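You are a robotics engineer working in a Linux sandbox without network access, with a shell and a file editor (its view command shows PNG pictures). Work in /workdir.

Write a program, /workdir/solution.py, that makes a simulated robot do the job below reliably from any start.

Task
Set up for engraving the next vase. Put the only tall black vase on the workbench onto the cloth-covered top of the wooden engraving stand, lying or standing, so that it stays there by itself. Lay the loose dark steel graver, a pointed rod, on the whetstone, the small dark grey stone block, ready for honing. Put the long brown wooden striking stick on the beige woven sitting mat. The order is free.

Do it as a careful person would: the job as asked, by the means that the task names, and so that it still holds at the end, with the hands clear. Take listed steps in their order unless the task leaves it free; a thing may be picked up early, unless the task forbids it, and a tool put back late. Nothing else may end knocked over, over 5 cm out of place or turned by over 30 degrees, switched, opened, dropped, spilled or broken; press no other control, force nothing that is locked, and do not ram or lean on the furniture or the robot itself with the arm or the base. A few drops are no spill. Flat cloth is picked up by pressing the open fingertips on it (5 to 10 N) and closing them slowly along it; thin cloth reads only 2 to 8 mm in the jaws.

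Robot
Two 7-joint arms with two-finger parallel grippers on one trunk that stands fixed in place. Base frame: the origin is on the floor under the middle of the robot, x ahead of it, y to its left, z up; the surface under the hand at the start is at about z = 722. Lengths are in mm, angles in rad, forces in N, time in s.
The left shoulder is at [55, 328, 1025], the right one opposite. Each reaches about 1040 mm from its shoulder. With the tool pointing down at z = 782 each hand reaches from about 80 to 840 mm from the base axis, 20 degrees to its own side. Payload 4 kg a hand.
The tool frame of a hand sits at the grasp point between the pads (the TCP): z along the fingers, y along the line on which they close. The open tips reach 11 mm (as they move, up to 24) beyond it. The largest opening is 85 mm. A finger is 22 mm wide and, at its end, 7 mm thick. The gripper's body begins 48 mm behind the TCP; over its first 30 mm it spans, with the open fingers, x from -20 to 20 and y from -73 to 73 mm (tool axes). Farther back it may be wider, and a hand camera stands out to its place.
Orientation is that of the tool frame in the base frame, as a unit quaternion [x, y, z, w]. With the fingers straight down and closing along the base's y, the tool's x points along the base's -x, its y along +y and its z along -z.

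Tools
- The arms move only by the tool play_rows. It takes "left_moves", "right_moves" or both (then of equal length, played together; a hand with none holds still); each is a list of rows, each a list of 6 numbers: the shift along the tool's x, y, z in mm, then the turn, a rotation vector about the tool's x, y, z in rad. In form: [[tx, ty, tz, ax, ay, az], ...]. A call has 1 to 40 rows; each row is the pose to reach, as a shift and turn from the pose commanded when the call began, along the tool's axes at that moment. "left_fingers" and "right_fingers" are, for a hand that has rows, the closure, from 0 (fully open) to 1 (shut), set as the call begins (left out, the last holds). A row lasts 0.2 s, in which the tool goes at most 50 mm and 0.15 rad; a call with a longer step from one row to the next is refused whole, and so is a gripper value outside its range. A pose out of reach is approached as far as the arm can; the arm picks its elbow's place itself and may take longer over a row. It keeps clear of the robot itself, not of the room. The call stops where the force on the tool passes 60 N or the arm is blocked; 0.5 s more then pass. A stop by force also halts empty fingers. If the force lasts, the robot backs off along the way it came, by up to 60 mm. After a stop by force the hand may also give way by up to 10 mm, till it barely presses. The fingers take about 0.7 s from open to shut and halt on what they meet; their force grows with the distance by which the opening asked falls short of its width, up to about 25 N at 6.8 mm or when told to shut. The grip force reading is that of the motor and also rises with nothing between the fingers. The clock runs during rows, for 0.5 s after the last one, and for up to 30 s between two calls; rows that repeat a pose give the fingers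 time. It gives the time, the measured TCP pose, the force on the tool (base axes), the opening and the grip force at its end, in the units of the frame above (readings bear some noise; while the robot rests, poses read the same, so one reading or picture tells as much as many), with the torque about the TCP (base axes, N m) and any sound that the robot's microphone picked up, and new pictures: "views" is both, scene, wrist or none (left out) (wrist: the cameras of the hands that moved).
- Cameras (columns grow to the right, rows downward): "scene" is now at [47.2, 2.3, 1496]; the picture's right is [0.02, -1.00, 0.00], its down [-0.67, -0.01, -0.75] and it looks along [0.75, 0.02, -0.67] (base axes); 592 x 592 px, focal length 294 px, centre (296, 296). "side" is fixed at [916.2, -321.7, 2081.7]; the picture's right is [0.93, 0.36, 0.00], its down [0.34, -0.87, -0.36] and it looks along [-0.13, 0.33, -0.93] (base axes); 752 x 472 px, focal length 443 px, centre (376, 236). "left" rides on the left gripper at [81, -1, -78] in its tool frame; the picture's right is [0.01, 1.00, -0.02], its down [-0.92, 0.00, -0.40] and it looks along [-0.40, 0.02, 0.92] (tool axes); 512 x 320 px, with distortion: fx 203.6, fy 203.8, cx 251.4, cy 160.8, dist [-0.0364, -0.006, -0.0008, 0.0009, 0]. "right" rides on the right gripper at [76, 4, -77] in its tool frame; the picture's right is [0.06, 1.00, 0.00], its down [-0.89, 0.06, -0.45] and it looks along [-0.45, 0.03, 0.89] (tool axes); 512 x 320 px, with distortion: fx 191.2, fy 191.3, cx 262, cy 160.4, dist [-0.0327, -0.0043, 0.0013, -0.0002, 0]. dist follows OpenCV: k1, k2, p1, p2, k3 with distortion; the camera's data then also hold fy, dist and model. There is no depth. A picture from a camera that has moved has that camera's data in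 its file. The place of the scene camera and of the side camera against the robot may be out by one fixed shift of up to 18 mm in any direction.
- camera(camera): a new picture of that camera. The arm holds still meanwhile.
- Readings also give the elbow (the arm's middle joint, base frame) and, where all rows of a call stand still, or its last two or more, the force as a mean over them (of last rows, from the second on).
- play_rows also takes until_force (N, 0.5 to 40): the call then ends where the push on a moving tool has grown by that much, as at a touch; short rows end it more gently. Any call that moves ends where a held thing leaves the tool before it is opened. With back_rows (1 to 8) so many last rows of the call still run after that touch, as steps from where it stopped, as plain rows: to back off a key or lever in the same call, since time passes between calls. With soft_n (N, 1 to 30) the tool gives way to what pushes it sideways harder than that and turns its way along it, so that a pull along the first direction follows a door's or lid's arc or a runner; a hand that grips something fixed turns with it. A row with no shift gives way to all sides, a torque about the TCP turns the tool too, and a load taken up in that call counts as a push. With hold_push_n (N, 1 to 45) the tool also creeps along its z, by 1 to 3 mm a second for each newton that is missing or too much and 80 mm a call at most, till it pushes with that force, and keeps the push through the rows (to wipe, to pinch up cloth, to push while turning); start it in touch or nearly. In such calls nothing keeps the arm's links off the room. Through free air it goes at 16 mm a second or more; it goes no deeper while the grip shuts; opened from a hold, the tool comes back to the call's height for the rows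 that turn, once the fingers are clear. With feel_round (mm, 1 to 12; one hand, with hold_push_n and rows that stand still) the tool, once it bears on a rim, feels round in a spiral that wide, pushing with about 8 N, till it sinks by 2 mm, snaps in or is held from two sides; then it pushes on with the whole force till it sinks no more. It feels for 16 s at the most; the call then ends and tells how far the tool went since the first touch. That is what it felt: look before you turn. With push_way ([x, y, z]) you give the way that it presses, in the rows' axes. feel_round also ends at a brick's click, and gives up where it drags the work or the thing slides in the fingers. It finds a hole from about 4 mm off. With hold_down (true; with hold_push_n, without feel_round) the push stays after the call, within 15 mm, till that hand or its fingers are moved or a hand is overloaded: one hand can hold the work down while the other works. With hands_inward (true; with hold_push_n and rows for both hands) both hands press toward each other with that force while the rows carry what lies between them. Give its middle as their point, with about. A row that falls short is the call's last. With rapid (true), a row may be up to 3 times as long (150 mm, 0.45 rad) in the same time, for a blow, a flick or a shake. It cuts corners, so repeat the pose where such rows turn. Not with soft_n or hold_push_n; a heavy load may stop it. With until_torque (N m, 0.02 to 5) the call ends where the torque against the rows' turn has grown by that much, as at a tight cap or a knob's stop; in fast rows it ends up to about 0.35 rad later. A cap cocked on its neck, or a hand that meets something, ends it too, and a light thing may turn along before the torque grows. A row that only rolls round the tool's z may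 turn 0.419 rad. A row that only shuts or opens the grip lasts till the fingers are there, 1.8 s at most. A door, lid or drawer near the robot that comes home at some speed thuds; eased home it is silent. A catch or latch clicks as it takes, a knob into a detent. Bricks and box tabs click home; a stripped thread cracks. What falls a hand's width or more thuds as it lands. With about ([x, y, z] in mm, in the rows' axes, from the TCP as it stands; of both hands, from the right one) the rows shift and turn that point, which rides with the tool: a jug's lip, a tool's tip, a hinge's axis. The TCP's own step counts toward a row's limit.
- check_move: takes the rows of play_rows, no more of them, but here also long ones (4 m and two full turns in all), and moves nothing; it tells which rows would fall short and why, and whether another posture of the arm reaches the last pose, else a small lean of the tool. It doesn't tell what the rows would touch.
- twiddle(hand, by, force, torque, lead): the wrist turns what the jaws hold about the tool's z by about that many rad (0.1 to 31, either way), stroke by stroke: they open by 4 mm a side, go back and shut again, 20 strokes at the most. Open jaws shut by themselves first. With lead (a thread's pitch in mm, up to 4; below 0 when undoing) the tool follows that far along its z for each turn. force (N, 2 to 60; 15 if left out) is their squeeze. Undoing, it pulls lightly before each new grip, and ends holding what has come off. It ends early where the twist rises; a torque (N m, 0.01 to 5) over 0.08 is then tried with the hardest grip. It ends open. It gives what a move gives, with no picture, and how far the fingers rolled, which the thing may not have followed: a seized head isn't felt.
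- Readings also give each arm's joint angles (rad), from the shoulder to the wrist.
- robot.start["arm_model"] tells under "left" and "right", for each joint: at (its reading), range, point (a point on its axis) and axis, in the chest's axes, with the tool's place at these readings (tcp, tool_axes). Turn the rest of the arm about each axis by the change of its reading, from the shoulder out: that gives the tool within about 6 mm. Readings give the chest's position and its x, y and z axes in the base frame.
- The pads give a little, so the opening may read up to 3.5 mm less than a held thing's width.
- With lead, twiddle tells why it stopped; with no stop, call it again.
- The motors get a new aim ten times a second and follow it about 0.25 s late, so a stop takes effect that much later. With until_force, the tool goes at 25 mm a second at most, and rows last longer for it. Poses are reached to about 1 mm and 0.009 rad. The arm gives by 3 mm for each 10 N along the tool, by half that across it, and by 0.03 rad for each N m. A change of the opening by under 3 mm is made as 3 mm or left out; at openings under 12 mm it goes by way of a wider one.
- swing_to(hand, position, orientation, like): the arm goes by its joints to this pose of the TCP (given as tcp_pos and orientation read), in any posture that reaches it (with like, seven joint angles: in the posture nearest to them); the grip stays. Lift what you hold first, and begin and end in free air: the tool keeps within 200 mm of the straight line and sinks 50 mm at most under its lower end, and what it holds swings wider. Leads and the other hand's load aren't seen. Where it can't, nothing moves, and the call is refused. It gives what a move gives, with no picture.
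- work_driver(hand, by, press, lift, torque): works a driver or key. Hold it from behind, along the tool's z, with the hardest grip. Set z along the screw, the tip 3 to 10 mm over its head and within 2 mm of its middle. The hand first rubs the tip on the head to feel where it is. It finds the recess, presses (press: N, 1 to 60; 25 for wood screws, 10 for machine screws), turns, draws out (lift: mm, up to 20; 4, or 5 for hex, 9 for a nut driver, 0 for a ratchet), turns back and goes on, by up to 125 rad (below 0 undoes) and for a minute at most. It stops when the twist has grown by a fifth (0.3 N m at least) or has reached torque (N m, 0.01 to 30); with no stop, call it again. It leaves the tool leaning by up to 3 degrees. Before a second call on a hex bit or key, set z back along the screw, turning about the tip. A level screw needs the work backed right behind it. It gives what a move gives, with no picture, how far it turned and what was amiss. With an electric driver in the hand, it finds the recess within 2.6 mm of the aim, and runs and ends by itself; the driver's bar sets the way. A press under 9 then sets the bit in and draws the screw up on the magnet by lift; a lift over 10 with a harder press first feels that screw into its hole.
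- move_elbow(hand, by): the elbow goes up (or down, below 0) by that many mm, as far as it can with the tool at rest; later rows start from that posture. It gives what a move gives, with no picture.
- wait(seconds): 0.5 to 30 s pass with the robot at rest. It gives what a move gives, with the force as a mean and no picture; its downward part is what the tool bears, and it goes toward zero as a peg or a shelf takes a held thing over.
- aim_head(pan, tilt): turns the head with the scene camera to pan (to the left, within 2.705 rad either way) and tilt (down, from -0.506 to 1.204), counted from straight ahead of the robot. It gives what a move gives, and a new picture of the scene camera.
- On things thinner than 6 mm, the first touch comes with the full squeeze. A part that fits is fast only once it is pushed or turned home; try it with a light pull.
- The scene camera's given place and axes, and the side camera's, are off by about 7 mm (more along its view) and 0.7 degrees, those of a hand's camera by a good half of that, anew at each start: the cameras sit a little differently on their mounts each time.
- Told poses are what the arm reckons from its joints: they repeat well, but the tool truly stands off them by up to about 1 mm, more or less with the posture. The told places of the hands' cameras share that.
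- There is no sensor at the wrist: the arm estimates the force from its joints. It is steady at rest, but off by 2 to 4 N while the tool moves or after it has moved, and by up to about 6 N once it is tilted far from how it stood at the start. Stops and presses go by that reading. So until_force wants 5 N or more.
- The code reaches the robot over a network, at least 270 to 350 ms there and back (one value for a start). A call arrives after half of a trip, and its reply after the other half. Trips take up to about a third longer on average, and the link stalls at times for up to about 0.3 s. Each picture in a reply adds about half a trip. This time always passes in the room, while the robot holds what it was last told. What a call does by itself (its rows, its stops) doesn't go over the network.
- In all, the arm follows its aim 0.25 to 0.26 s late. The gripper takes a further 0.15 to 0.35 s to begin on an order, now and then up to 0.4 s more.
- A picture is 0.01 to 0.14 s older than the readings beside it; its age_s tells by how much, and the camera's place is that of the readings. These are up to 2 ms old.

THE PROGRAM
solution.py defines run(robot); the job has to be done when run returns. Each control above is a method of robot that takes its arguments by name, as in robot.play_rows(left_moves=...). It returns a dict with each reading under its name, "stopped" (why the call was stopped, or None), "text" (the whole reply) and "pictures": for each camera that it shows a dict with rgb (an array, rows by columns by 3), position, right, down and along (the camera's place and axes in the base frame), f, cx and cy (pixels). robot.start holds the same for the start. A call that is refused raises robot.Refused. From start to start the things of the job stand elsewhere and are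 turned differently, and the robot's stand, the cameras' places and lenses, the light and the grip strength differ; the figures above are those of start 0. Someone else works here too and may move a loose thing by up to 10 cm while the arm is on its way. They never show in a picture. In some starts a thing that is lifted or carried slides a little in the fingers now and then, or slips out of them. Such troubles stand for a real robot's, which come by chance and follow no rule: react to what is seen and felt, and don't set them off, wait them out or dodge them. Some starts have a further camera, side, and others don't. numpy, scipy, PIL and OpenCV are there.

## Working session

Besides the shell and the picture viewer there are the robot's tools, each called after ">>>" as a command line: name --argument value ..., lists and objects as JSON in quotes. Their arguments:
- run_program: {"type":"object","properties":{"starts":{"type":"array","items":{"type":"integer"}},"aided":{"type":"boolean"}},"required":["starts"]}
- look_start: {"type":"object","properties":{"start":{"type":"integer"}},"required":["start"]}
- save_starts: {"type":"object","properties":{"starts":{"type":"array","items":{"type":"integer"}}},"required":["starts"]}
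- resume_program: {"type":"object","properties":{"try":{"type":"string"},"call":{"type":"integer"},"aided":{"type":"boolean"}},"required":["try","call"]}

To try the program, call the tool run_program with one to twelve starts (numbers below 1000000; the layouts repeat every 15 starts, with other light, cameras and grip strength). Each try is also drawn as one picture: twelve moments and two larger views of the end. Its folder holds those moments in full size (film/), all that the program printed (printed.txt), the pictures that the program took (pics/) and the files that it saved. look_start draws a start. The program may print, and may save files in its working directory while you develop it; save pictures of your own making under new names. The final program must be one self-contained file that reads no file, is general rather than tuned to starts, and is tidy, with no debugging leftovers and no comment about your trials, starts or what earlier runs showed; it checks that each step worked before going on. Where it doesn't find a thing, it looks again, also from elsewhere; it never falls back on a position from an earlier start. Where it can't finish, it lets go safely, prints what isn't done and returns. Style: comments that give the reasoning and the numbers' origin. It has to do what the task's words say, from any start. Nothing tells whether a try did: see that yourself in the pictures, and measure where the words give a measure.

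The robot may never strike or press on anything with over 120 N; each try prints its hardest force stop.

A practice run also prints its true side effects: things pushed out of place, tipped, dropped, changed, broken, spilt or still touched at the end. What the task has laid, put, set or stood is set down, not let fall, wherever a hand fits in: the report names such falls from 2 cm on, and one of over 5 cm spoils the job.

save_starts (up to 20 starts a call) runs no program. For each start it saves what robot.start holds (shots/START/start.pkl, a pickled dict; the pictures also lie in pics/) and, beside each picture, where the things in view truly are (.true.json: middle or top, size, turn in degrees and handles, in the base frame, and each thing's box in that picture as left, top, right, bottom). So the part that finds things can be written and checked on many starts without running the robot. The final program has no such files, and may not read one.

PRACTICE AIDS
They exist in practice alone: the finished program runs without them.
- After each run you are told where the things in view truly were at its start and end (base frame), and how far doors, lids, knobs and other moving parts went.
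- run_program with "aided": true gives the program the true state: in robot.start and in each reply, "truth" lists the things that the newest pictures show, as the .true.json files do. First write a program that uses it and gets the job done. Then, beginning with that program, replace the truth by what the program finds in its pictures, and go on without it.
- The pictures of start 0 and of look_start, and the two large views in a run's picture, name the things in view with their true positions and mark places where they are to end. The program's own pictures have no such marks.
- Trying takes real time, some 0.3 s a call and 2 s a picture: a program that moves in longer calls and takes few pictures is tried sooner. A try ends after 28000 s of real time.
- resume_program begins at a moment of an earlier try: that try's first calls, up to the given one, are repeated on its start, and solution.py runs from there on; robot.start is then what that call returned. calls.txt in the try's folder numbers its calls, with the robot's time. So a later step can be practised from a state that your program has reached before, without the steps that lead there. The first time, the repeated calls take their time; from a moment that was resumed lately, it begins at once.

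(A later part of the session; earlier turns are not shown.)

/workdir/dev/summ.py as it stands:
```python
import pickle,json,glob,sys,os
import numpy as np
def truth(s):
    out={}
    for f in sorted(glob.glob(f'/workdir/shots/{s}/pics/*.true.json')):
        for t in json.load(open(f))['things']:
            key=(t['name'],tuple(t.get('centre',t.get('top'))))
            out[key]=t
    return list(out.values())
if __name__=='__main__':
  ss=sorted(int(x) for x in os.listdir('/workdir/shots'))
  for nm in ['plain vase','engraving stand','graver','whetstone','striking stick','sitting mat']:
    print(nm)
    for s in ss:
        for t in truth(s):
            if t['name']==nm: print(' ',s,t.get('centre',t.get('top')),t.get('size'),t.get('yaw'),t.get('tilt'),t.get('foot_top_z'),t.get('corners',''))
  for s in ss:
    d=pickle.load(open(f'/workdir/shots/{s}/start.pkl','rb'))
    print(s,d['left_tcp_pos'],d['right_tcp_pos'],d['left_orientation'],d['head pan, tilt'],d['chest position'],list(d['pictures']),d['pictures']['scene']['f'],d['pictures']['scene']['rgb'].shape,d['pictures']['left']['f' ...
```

View /workdir/pics/m0.png

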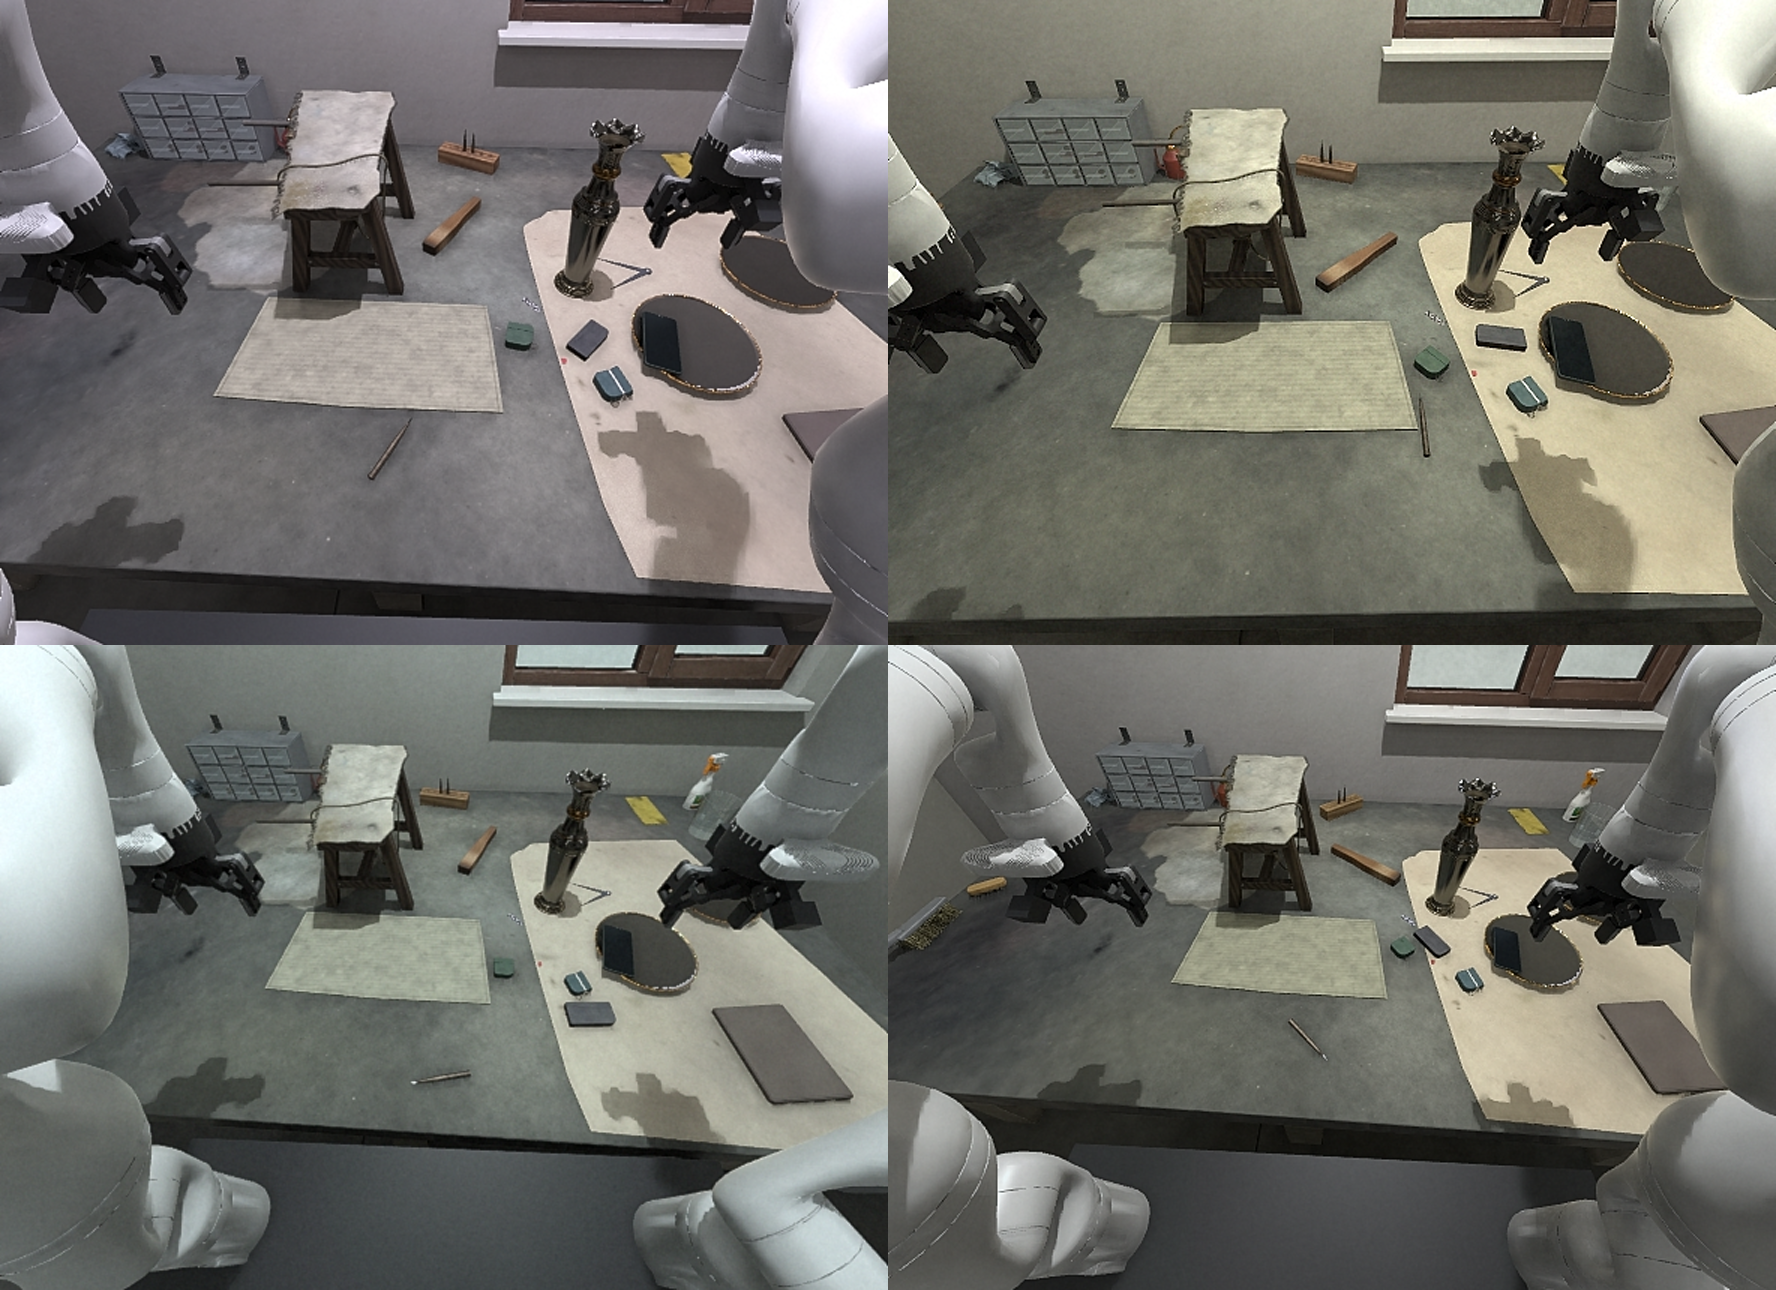

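View /workdir/pics/m4.png

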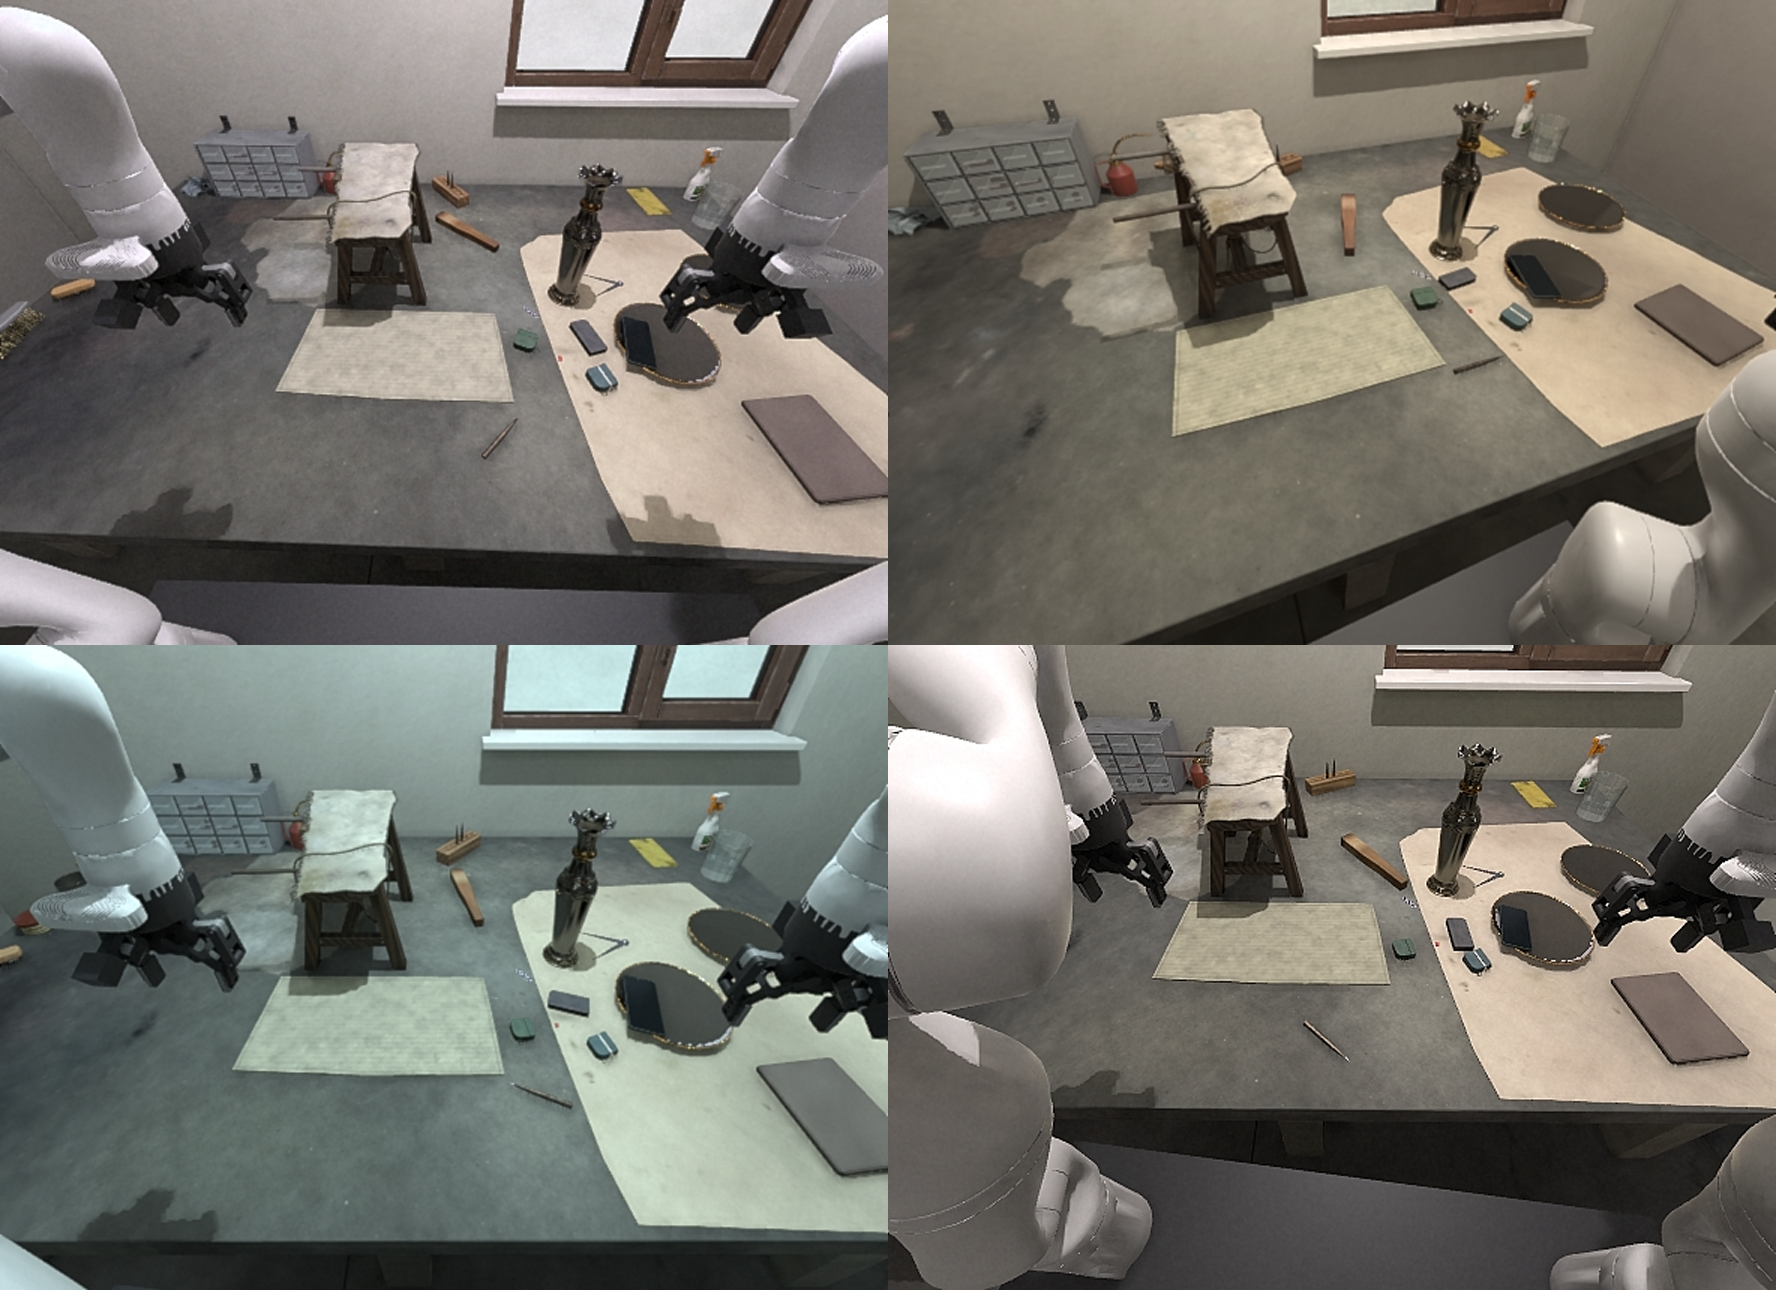

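View /workdir/pics/m8.png

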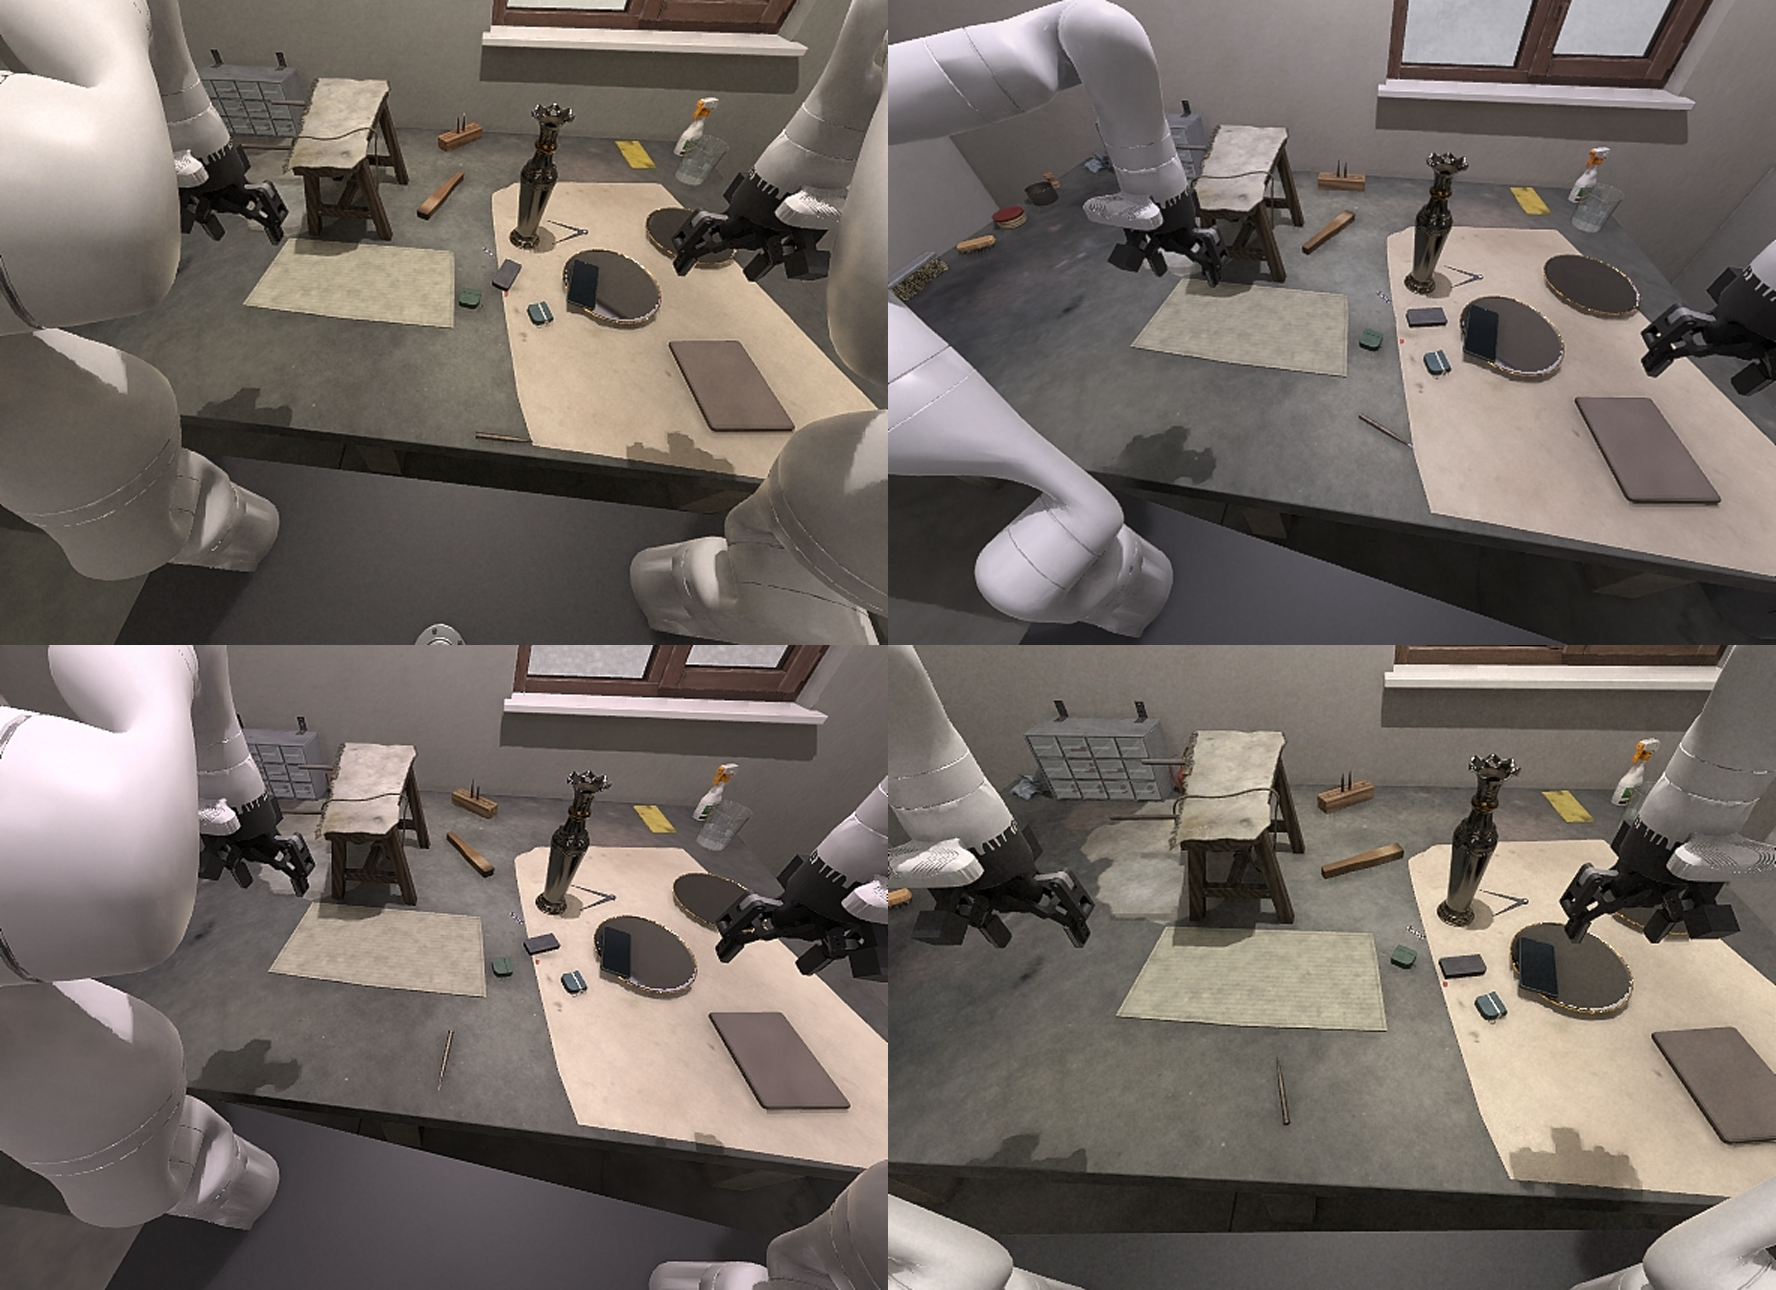

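View /workdir/pics/m12.png

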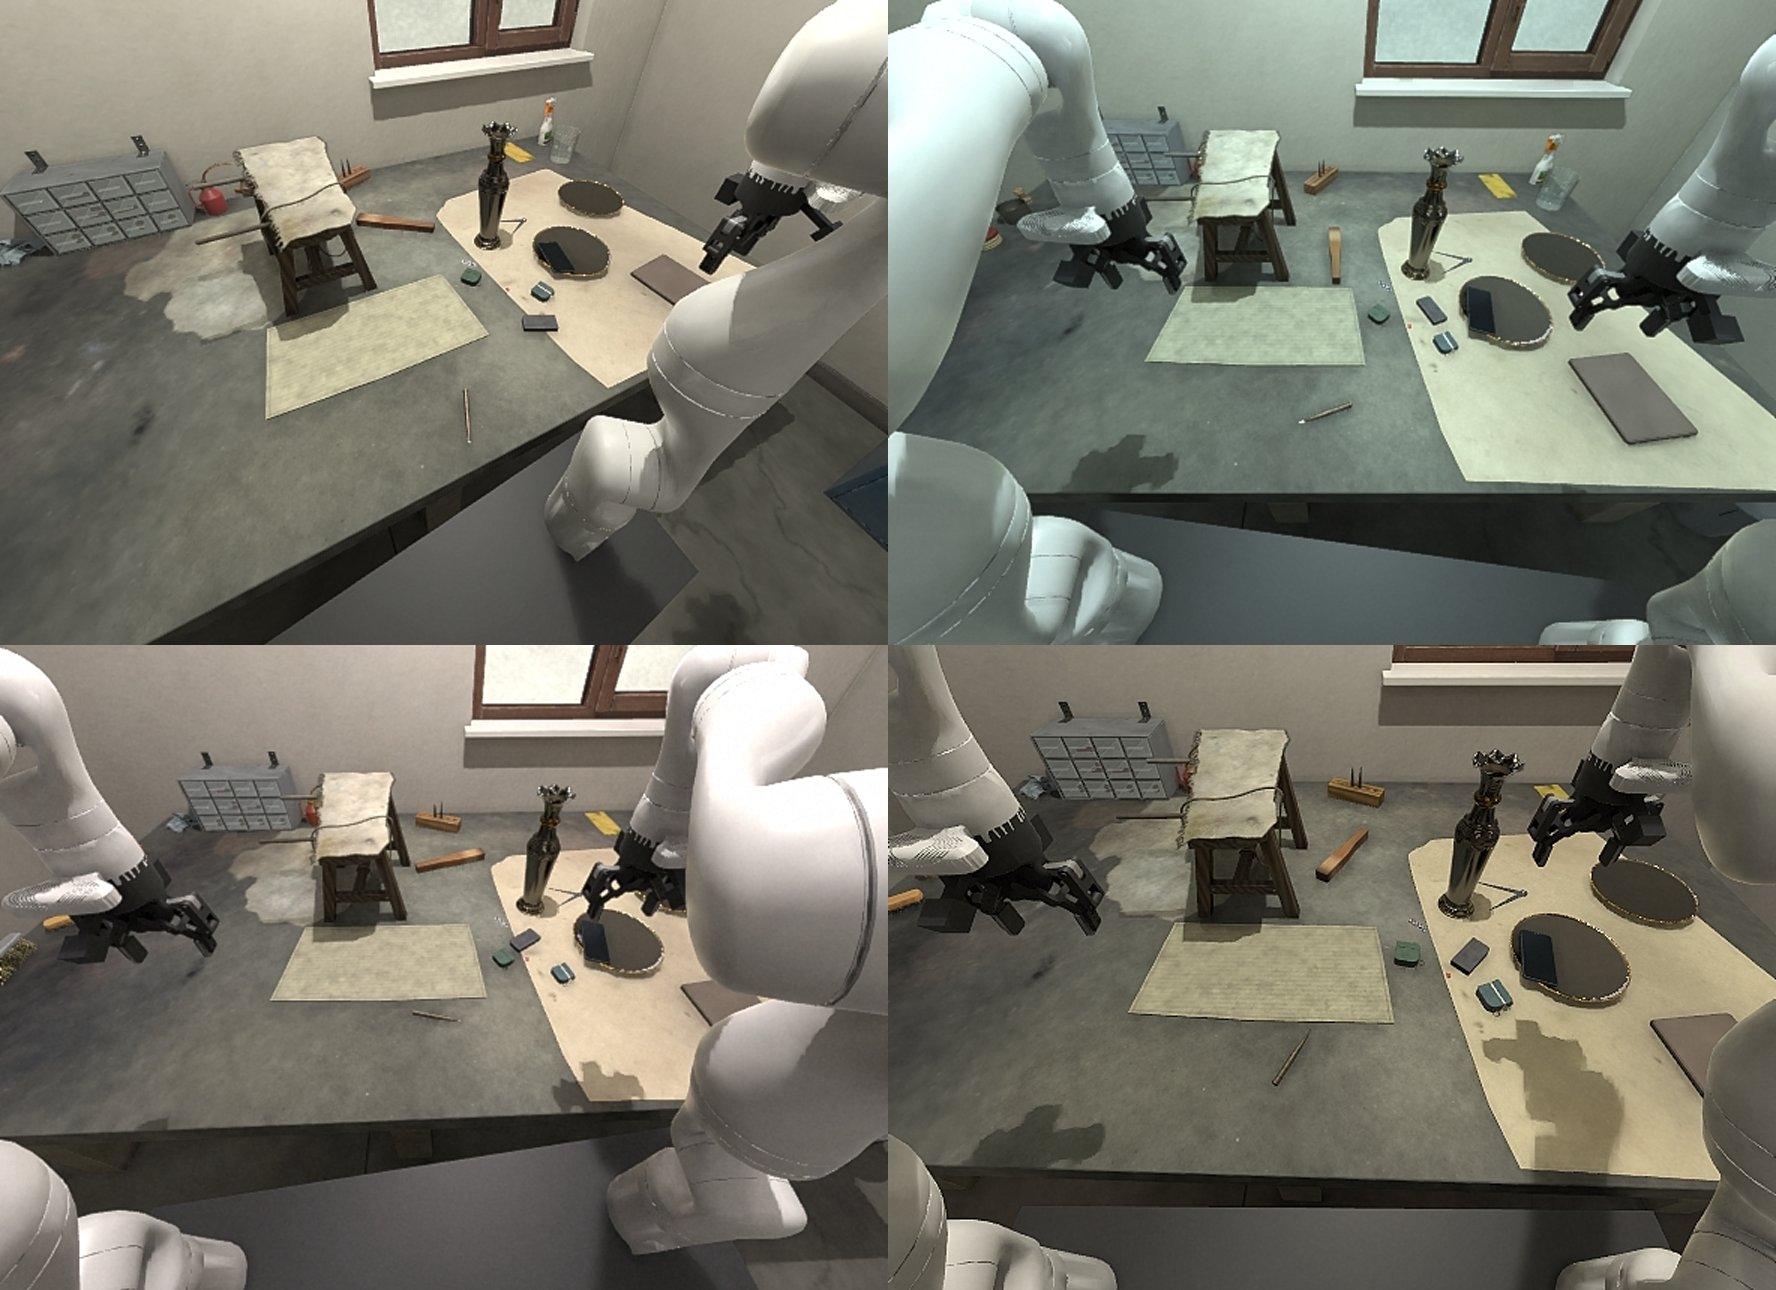

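```bash
cd /workdir; python3 -c "
import cv2,numpy as np,sys
sys.path.insert(0,'dev')
from summ import truth
im=cv2.imread('shots/1/pics/000_scene.png')[190:450,130:480]
cv2.imwrite('pics/z.png',cv2.resize(im,None,fx=4,fy=4,interpolation=cv2.INTER_CUBIC))
for s in range(15):
    T={t['name']:t for t in truth(s)}
    st=T['striking stick'];c=np.array(st['centre']);a=np.radians(st['yaw']);d=np.array([np.cos(a),np.sin(a),0]);L=st['size'][0]
    ts=np.linspace(-L/2,L/2,101)
    o=f'{s:2d} '
    for sh in ([60,330,1025],[60,-330,1025]):
        D=np.linalg.norm(c+ts[:,None]*d-sh,axis=1);i=D.argmin()
        v=(c+ts[i]*d-sh)[:2];ang=np.degrees(np.arccos(abs(v@d[:2])/np.linalg.norm(v)))
        o+=f'| stick mid {D[50]:.0f} min {D[i]:.0f} t={ts[i]:4.0f} ang {ang:2.0f} vase {np.linalg.norm((np.array(T[\"plain vase\"][\"centre\"])-sh)[:2]):4.0f} stand {np.linalg.norm((np.array(T[\"engraving stand\"][\"top\"])-sh)[:2]):4.0f}'
    S=T['engraving stand'];b=np.radians(S['yaw']+90);R=np.array([[np.cos(b),np.sin(b)],[-np.sin(b),np.cos(b)]])
    for n in ['plain vase','striking stick','whetstone','graver','sitting mat']:
        o+=' '+str(np.round(R@(np.array(T[n]['centre'][:2])-S['top'][:2])).astype(int))
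    print(o)
"
```

```text
 0 | stick mid 1057 min 937 t= 128 ang 13 vase  988 stand  904| stick mid 1040 min 965 t= 128 ang 56 vase  744 stand 1054 [-145 -545] [  59 -249] [-317 -543] [-558 -153] [-353  -74]
 1 | stick mid 1051 min 930 t= 138 ang 26 vase 1051 stand  953| stick mid 969 min 915 t= 138 ang 70 vase  769 stand 1051 [-141 -545] [ -18 -275] [-277 -562] [-472 -365] [-352  -76]
 2 | stick mid 1097 min 970 t= 132 ang  3 vase  957 stand  887| stick mid 1045 min 953 t= 132 ang 46 vase  731 stand 1059 [-145 -545] [  94 -334] [-503 -578] [-656 -241] [-353  -74]
 3 | stick mid 1075 min 1050 t= 144 ang 84 vase 1008 stand  923| stick mid 1020 min 915 t= 144 ang 43 vase  763 stand 1063 [-143 -544] [  40 -298] [-301 -490] [-598 -164] [-352  -74]
 4 | stick mid 1167 min 1118 t=-142 ang 73 vase 1012 stand  917| stick mid 1135 min 1021 t=-142 ang 36 vase  759 stand 1053 [-140 -546] [ 156 -255] [-299 -572] [-557 -324] [-353  -77]
 5 | stick mid 1267 min 1139 t=-140 ang 20 vase 1247 stand 1031| stick mid 1011 min 882 t=-140 ang 17 vase  831 stand  953 [-145 -543] [  45 -325] [-265 -510] [-508 -418] [-353  -72]
 6 | stick mid 1141 min 1033 t=-140 ang 39 vase 1003 stand  921| stick mid 1152 min 1018 t=-140 ang  0 vase  829 stand 1123 [-145 -543] [ 110 -304] [-311 -524] [-526 -414] [-353  -74]
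 7 | stick mid 1020 min 965 t=-142 ang 71 vase 1007 stand  926| stick mid 1009 min 886 t=-142 ang 27 vase  846 stand 1138 [-144 -545] [ -45 -344] [-338 -547] [-625 -206] [-353  -75]
 8 | stick mid 1026 min 898 t= 136 ang 13 vase  919 stand  920| stick mid 1093 min 1011 t= 136 ang 55 vase  790 stand 1159 [-146 -543] [  40 -268] [-306 -484] [-727 -477] [-353  -73]
 9 | stick mid 1011 min 890 t=-135 ang 22 vase  886 stand  896| stick mid 1182 min 1111 t=-135 ang 60 vase  850 stand 1216 [-143 -545] [  64 -237] [-283 -552] [-600 -447] [-353  -75]
10 | stick mid 1043 min 977 t= 128 ang 61 vase  937 stand  886| stick mid 1114 min 997 t= 128 ang 20 vase  808 stand 1137 [-140 -545] [  69 -276] [-308 -500] [-639 -272] [-352  -76]
11 | stick mid 1087 min 1000 t=-128 ang 47 vase  998 stand  933| stick mid 1027 min 1013 t=-128 ang 87 vase  756 stand 1074 [-142 -544] [  48 -308] [-321 -531] [-607 -159] [-353  -76]
12 | stick mid 1251 min 1250 t= -58 ang 90 vase 1225 stand 1018| stick mid 1015 min 942 t=-145 ang 62 vase  801 stand  938 [-143 -544] [  74 -282] [-513 -493] [-654 -199] [-353  -75]
13 | stick mid 922 min 811 t=-129 ang 27 vase  955 stand  894| stick mid 985 min 870 t=-129 ang 22 vase  823 stand 1140 [-142 -545] [ -78 -281] [-313 -556] [-603 -255] [-353  -76]
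14 | stick mid 1173 min 1091 t=-141 ang 56 vase 1047 stand  963| stick mid 1076 min 1072 t= -87 ang 90 vase  755 stand 1049 [-143 -545] [ 109 -289] [-300 -490] [-536 -223] [-353  -74]
```

View /workdir/pics/z.png

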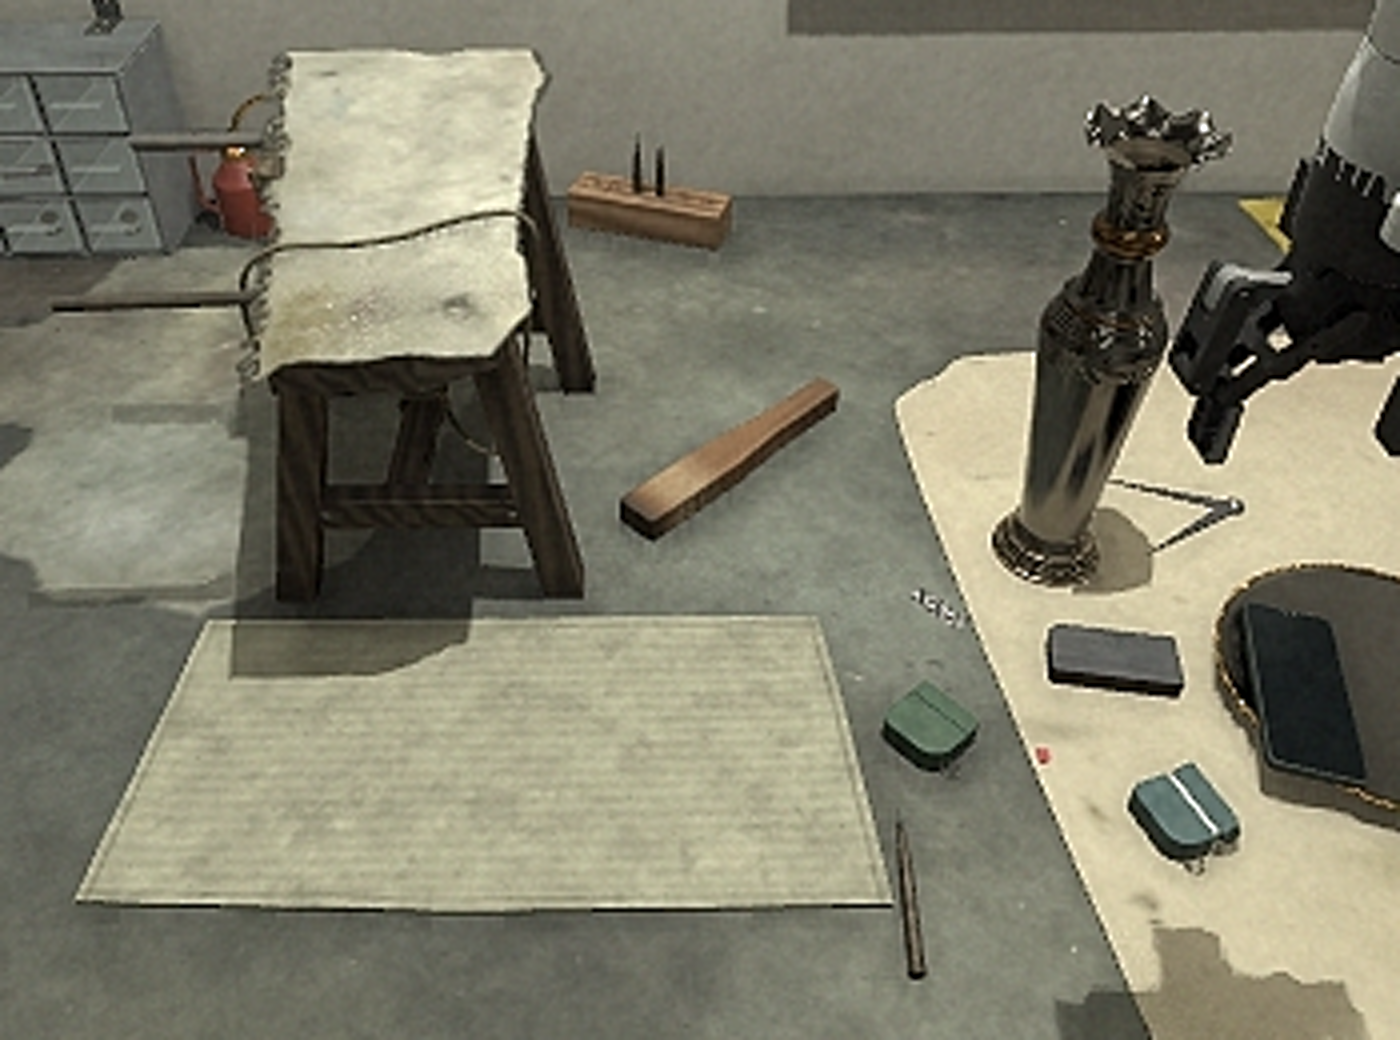

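```bash
cd /workdir; cat > dev/base0.py <<'E'
import numpy as np, cv2, pickle
from scipy.spatial.transform import Rotation as Rot
def unit(v):
    v=np.asarray(v,float); return v/np.linalg.norm(v)
def tool(heading,pitch,roll=0.0):
    # heading: horizontal direction; pitch: below horizontal; camera on top
    h=np.array([np.cos(heading),np.sin(heading),0]);up=np.array([0,0,1.])
    z=h*np.cos(pitch)-up*np.sin(pitch); x=h*np.sin(pitch)+up*np.cos(pitch)
    return np.column_stack([x,np.cross(z,x),z])@Rot.from_rotvec([0,0,roll]).as_matrix()
class Bot:
    def __init__(s,robot):
        s.r=robot; s.last=dict(robot.start); s.shots=[]; s.truth={}
        s.note(robot.start)
    def note(s,rep):
        s.last.update(rep)
        tr=rep.get('truth')
        if tr:
            if isinstance(tr,dict): tr=tr.get('things',tr)
            for t in tr: s.truth[t['name']]=t
        return rep
    def pose(s,h):
        return np.array(s.last[h+'_tcp_pos'],float),Rot.from_quat(s.last[h+'_orientation']).as_matrix()
    def rows(s,h,p,R,step=45,turn=0.13):
        p0,R0=s.pose(h); R=R0 if R is None else R
        d=R0.T@(np.asarray(p,float)-p0); w=Rot.from_matrix(R0.T@R).as_rotvec()
        n=int(max(1,np.ceil(np.linalg.norm(d)/step),np.ceil(np.linalg.norm(w)/turn)))
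        n=min(n,40)
        return [list(map(float,np.r_[d,w]*(i+1)/n)) for i in range(n)]
    def go(s,h,p,R=None,step=45,fingers=None,**k):
        a={h+'_moves':s.rows(h,p,R,step)}
        if fingers is not None: a[h+'_fingers']=fingers
        rep=s.note(s.r.play_rows(**a,**k)); s.show(h,'go',p); return rep
    def grip(s,h,f):
        rep=s.note(s.r.play_rows(**{h+'_moves':[[0]*6],h+'_fingers':f})); s.show(h,'grip',None); return rep
    def swing(s,h,p,R,like=None):
        k={} if like is None else {'like':list(map(float,like))}
        try: rep=s.note(s.r.swing_to(hand=h,position=list(map(float,p)),orientation=list(map(float,Rot.from_matrix(R).as_quat())),**k))
        except s.r.Refused as e: print('refused',e); return None
        s.show(h,'swing',p); return rep
    def show(s,h,w,p):
        L=s.last
        print(w,h,L['t'],None if p is None else np.round(p),L[h+'_tcp_pos'],'F',L[h+'_ft_force'],'T',L[h+'_torque'],'w',L[h+'_gripper_width'],'q',L[h+'_joint angles'],'el',L[h+'_elbow'],L['stopped'])
    def cam(s,c,tag=''):
        rep=s.r.camera(camera=c); s.note(rep); s.shots.append((tag,c,rep['pictures'][c],dict(s.truth),{k:v for k,v in s.last.items() if k not in('pictures','truth')})); return rep['pictures'][c]
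    def save(s): pickle.dump(s.shots,open('shots.pkl','wb'))
E
cat > dev/ex1.py <<'E'
def run(robot):
    b=Bot(robot); T=b.truth
    print(type(robot.start['truth']))
    S=np.array(T['engraving stand']['top']); V=np.array(T['plain vase']['centre']); z0=V[2]-202
    r=b.swing('left',[450,335,1200],tool(0,1.0),like=[0,0.2,0,1.5,0,1.0,0]); print(r['text'])
    b.swing('right',[450,-335,1200],tool(0,1.0),like=[0,0.2,0,1.5,0,1.0,0])
    b.cam('scene')
    r=robot.camera(camera='left'); print(r['text'], r.keys())
    for dy,dx,dz,pit in [(150,-300,200,0.5),(0,-250,220,0.5),(-150,-300,200,0.5),(0,-120,220,0.7),(250,-200,0,0.0),(-200,-350,-20,0)]:
        p=S+[dx,dy,dz]; b.go('left',p,tool(np.arctan2(-dy,-dx),pit),fingers=0); b.cam('left','stand')
    b.go('left',S+[-250,0,120],tool(0,0.6),fingers=1)
    for dx,dy in [(-170,0),(-130,50),(-130,-50),(-20,0),(-20,60),(-20,-60),(60,0)]:
        p=S+[dx,dy,70]; b.go('left',p,tool(0,0.6))
        r=b.go('left',p-[0,0,110],tool(0,0.6),step=5,until_force=6)
        b.go('left',p,tool(0,0.6))
    print(r['text'])
    b.go('left',[450,335,1200],tool(0,1.0),fingers=0)
    for dx,dy,z in [(-250,0,300),(-150,0,330),(-150,0,200),(-180,0,130),(-200,120,250),(-200,-120,250)]:
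        p=np.r_[V[:2],z0]+[dx,dy,z]; b.go('right',p,tool(np.arctan2(-dy,-dx),0.0)); b.cam('right','vase')
    for n in ['whetstone','graver']:
        c=np.array(T[n]['centre'])
        b.go('right',c+[-30,0,250],tool(0,np.pi/2))
        for dz in (150,40):
            b.go('right',c+[0,0,dz],tool(0,np.pi/2)); b.cam('right',n)
        b.go('right',c+[-30,0,250],tool(0,np.pi/2))
    c=np.array(T['striking stick']['centre'])
    b.go('right',c+[-250,-60,150],tool(0.3,0.5)); b.cam('right','stick')
    b.go('right',c+[-130,-30,80],tool(0.3,0.5)); b.cam('right','stick')
    r=robot.check_move(right_moves=b.rows('right',c+[60,0,20],tool(0.3,0.5),step=30)); print(r)
    b.save()
E
cat dev/base0.py dev/ex1.py > solution.py
```

```text
(no output)
```

>>> run_program --starts '[2]' --aided true

```text
start 2: the program ran to its end; ended at 127 s after 68 calls; force stops 0; side effects: none; picture: runs/002_start2/film.png
truly, at the start (base frame, mm): plain vase middle [790.0, -289.0, 916.0], turned -57.0 degrees; engraving stand top [944.0, 253.0, 1051.0], turned -91.0 degrees; graver middle [284.0, 23.0, 719.0], turned 100.0 degrees; whetstone middle [431.0, -316.0, 724.0], turned -87.0 degrees; striking stick middle [1032.0, -83.0, 730.0], turned 154.0 degrees; sitting mat middle [590.0, 185.0, 715.0], its own corners [[474.0, 465.0, 715.0], [452.0, -90.0, 715.0], [714.0, -72.0, 715.0], [727.0, 440.0, 715.0]], 100% lying open; earphone case lid middle [513.0, -323.0, 730.0], turned to 28.0 degrees (shut 0.0, open 100.0); earphone case middle [505.0, -298.0, 725.0], turned -163.0 degrees
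truly, at the end (base frame, mm): plain vase middle [790.0, -289.0, 916.0], turned -57.0 degrees; engraving stand top [944.0, 253.0, 1051.0], turned -91.0 degrees; graver middle [284.0, 23.0, 719.0], turned 100.0 degrees; whetstone middle [431.0, -316.0, 724.0], turned -87.0 degrees; striking stick middle [1032.0, -83.0, 730.0], turned 154.0 degrees; sitting mat middle [590.0, 185.0, 715.0], its own corners [[474.0, 465.0, 715.0], [452.0, -90.0, 715.0], [714.0, -72.0, 715.0], [727.0, 440.0, 715.0]], 100% lying open; foil scrap middle [722.0, -178.0, 714.0], its own corners [[736.0, -156.0, 715.0], [698.0, -189.0, 715.0], [709.0, -201.0, 713.0], [746.0, -167.0, 714.0]], 100% lying open; earphone case lid middle [565.0, -128.0, 725.0], turned to -0.0 degrees (shut 0.0, open 100.0); dividers middle [858.0, -428.0, 716.0], turned 68.0 degrees; dividers leg middle [820.0, -450.0, 718.0], turned to 52.0 degrees (shut 2.0, open 80.0); earphone case middle [540.0, -127.0, 724.0], turned -93.0 degrees; holding cord middle [828.0, 266.0, 895.0]; engraving stand middle [883.0, 311.0, 889.0], turned -91.0 degrees; mobile phone middle [603.0, -427.0, 742.0], turned -17.0 degrees; fringed cloth middle [878.0, 259.0, 1045.0], its own corners [[653.0, 334.0, 1004.0], [681.0, 170.0, 1017.0], [1087.0, 157.0, 1066.0], [1087.0, 399.0, 1062.0]], 100% lying open; earphone case middle [505.0, -298.0, 725.0], turned -163.0 degrees
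truly, parts that move: earphone case lid turns from 0 (shut) to 100 (open) degrees: 28 at the start, -0 to 28 on the way, -0 at the end; earphone case lid turns from 0 (shut) to 100 (open) degrees: 28 at the start, 28 to 28 on the way, 28 at the end; earphone case lid turns from 0 (shut) to 100 (open) degrees: -0 at the start, -0 to -0 on the way, -0 at the end; dividers leg turns from 2 (shut) to 80 (open) degrees: 52 at the start, 52 to 52 on the way, 52 at the end; earphone case ring turns from 0 (shut) to 75 (open) degrees: -0 at the start, -0 to -0 on the way, -0 at the end
 724.0], 'size': [104.0, 52.0, 19.0], 'yaw': -87.0, 'tilt': 0, 'foot_top_z': [714.0, 734.0]}, {'name': 'striking stick', 'centre': [1032.0, -83.0, 730.0], 'size': [264.0, 43.0, 34.0], 'yaw': 154.0, 'tilt': 0, 'foot_top_z': [713.0, 747.0]}, {'name': 'sitting mat', 'centre': [590.0, 185.0, 715.0], 'corners': [[714.0, -72.0, 715.0], [727.0, 440.0, 715.0], [474.0, 465.0, 715.0], [452.0, -90.0, 715.0]], 'top_z': 717.0, 'own_corners': [[474.0, 465.0, 715.0], [452.0, -90.0, 715.0], [714.0, -72.0, 715.0], [727.0, 440.0, 715.0]], 'lies_open': 1.0}, {'name': 'foil scrap', 'centre': [722.0, -178.0, 714.0], 'corners': [[746.0, -167.0, 714.0], [736.0, -156.0, 715.0], [698.0, -189.0, 715.0], [709.0, -201.0, 713.0]], 'top_z': 716.0, 'own_corners': [[736.0, -156.0, 715.0], [698.0, -189.0, 715.0], [709.0, -201.0, 713.0], [746.0, -167.0, 714.0]], 'lies_open': 1.0}, {'name': 'earphone case lid', 'centre': [565.0, -128.0, 725.0], 'handles': [[572.0, -129.0, 723.0]], 'moves': 'turns', 'axis': [-0.05, -1.0, 0.0], 'pivot': [558.0, -128.0, 730.0], 'now': -0.0, 'shut_open': [0.0, 100.0]}, {'name': 'dividers', 'centre': [858.0, -428.0, 716.0], 'size': [129.0, 19.0, 3.0], 'yaw': 68.0, 'tilt': 2, 'foot_top_z': [714.0, 718.0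]}, {'name': 'dividers leg', 'centre': [820.0, -450.0, 718.0], 'moves': 'turns', 'axis': [-0.03, 0.01, 1.0], 'pivot': [837.0, -479.0, 714.0], 'now': 52.0, 'shut_open': [2.0, 80.0]}, {'name': 'earphone case', 'centre': [540.0, -127.0, 724.0], 'size': [50.0, 34.0, 21.0], 'yaw': -93.0, 'tilt': 0, 'foot_top_z': [713.0, 734.0]}, {'name': 'holding cord', 'centre': [828.0, 266.0, 895.0], 'corners': [[908.0, 288.0, 782.0], [787.0, 367.0, 977.0], [788.0, 256.0, 1042.0], [826.0, 153.0, 1023.0]], 'top_z': 1048.0}, {'name': 'engraving stand', 'centre': [883.0, 311.0, 889.0], 'size': [379.0, 398.0, 351.0], 'yaw': -91.0, 'tilt': 0, 'foot_top_z': [713.0, 1064.0]}, {'name': 'mobile phone', 'centre': [603.0, -427.0, 742.0], 'size': [155.0, 77.0, 9.0], 'yaw': -17.0, 'tilt': 4, 'foot_top_z': [733.0, 751.0]}, {'name': 'fringed cloth', 'centre': [878.0, 259.0, 1045.0], 'corners': [[1087.0, 157.0, 1066.0], [1087.0, 399.0, 1062.0], [653.0, 334.0, 1004.0], [681.0, 170.0, 1017.0]], 'top_z': 1067.0, 'own_corners': [[653.0, 334.0, 1004.0], [681.0, 170.0, 1017.0], [1087.0, 157.0, 1066.0], [1087.0, 399.0, 1062.0]], 'lies_open': 1.0}, {'name': 'earphone case', 'centre': [505.0, -298.0, 725.0], 'size': [50.0, 34.0, 21.0], 'yaw': -163.0, 'tilt': 0, 'foot_top_z': [714.0, 735.0]}], 'pictures': {}}
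```

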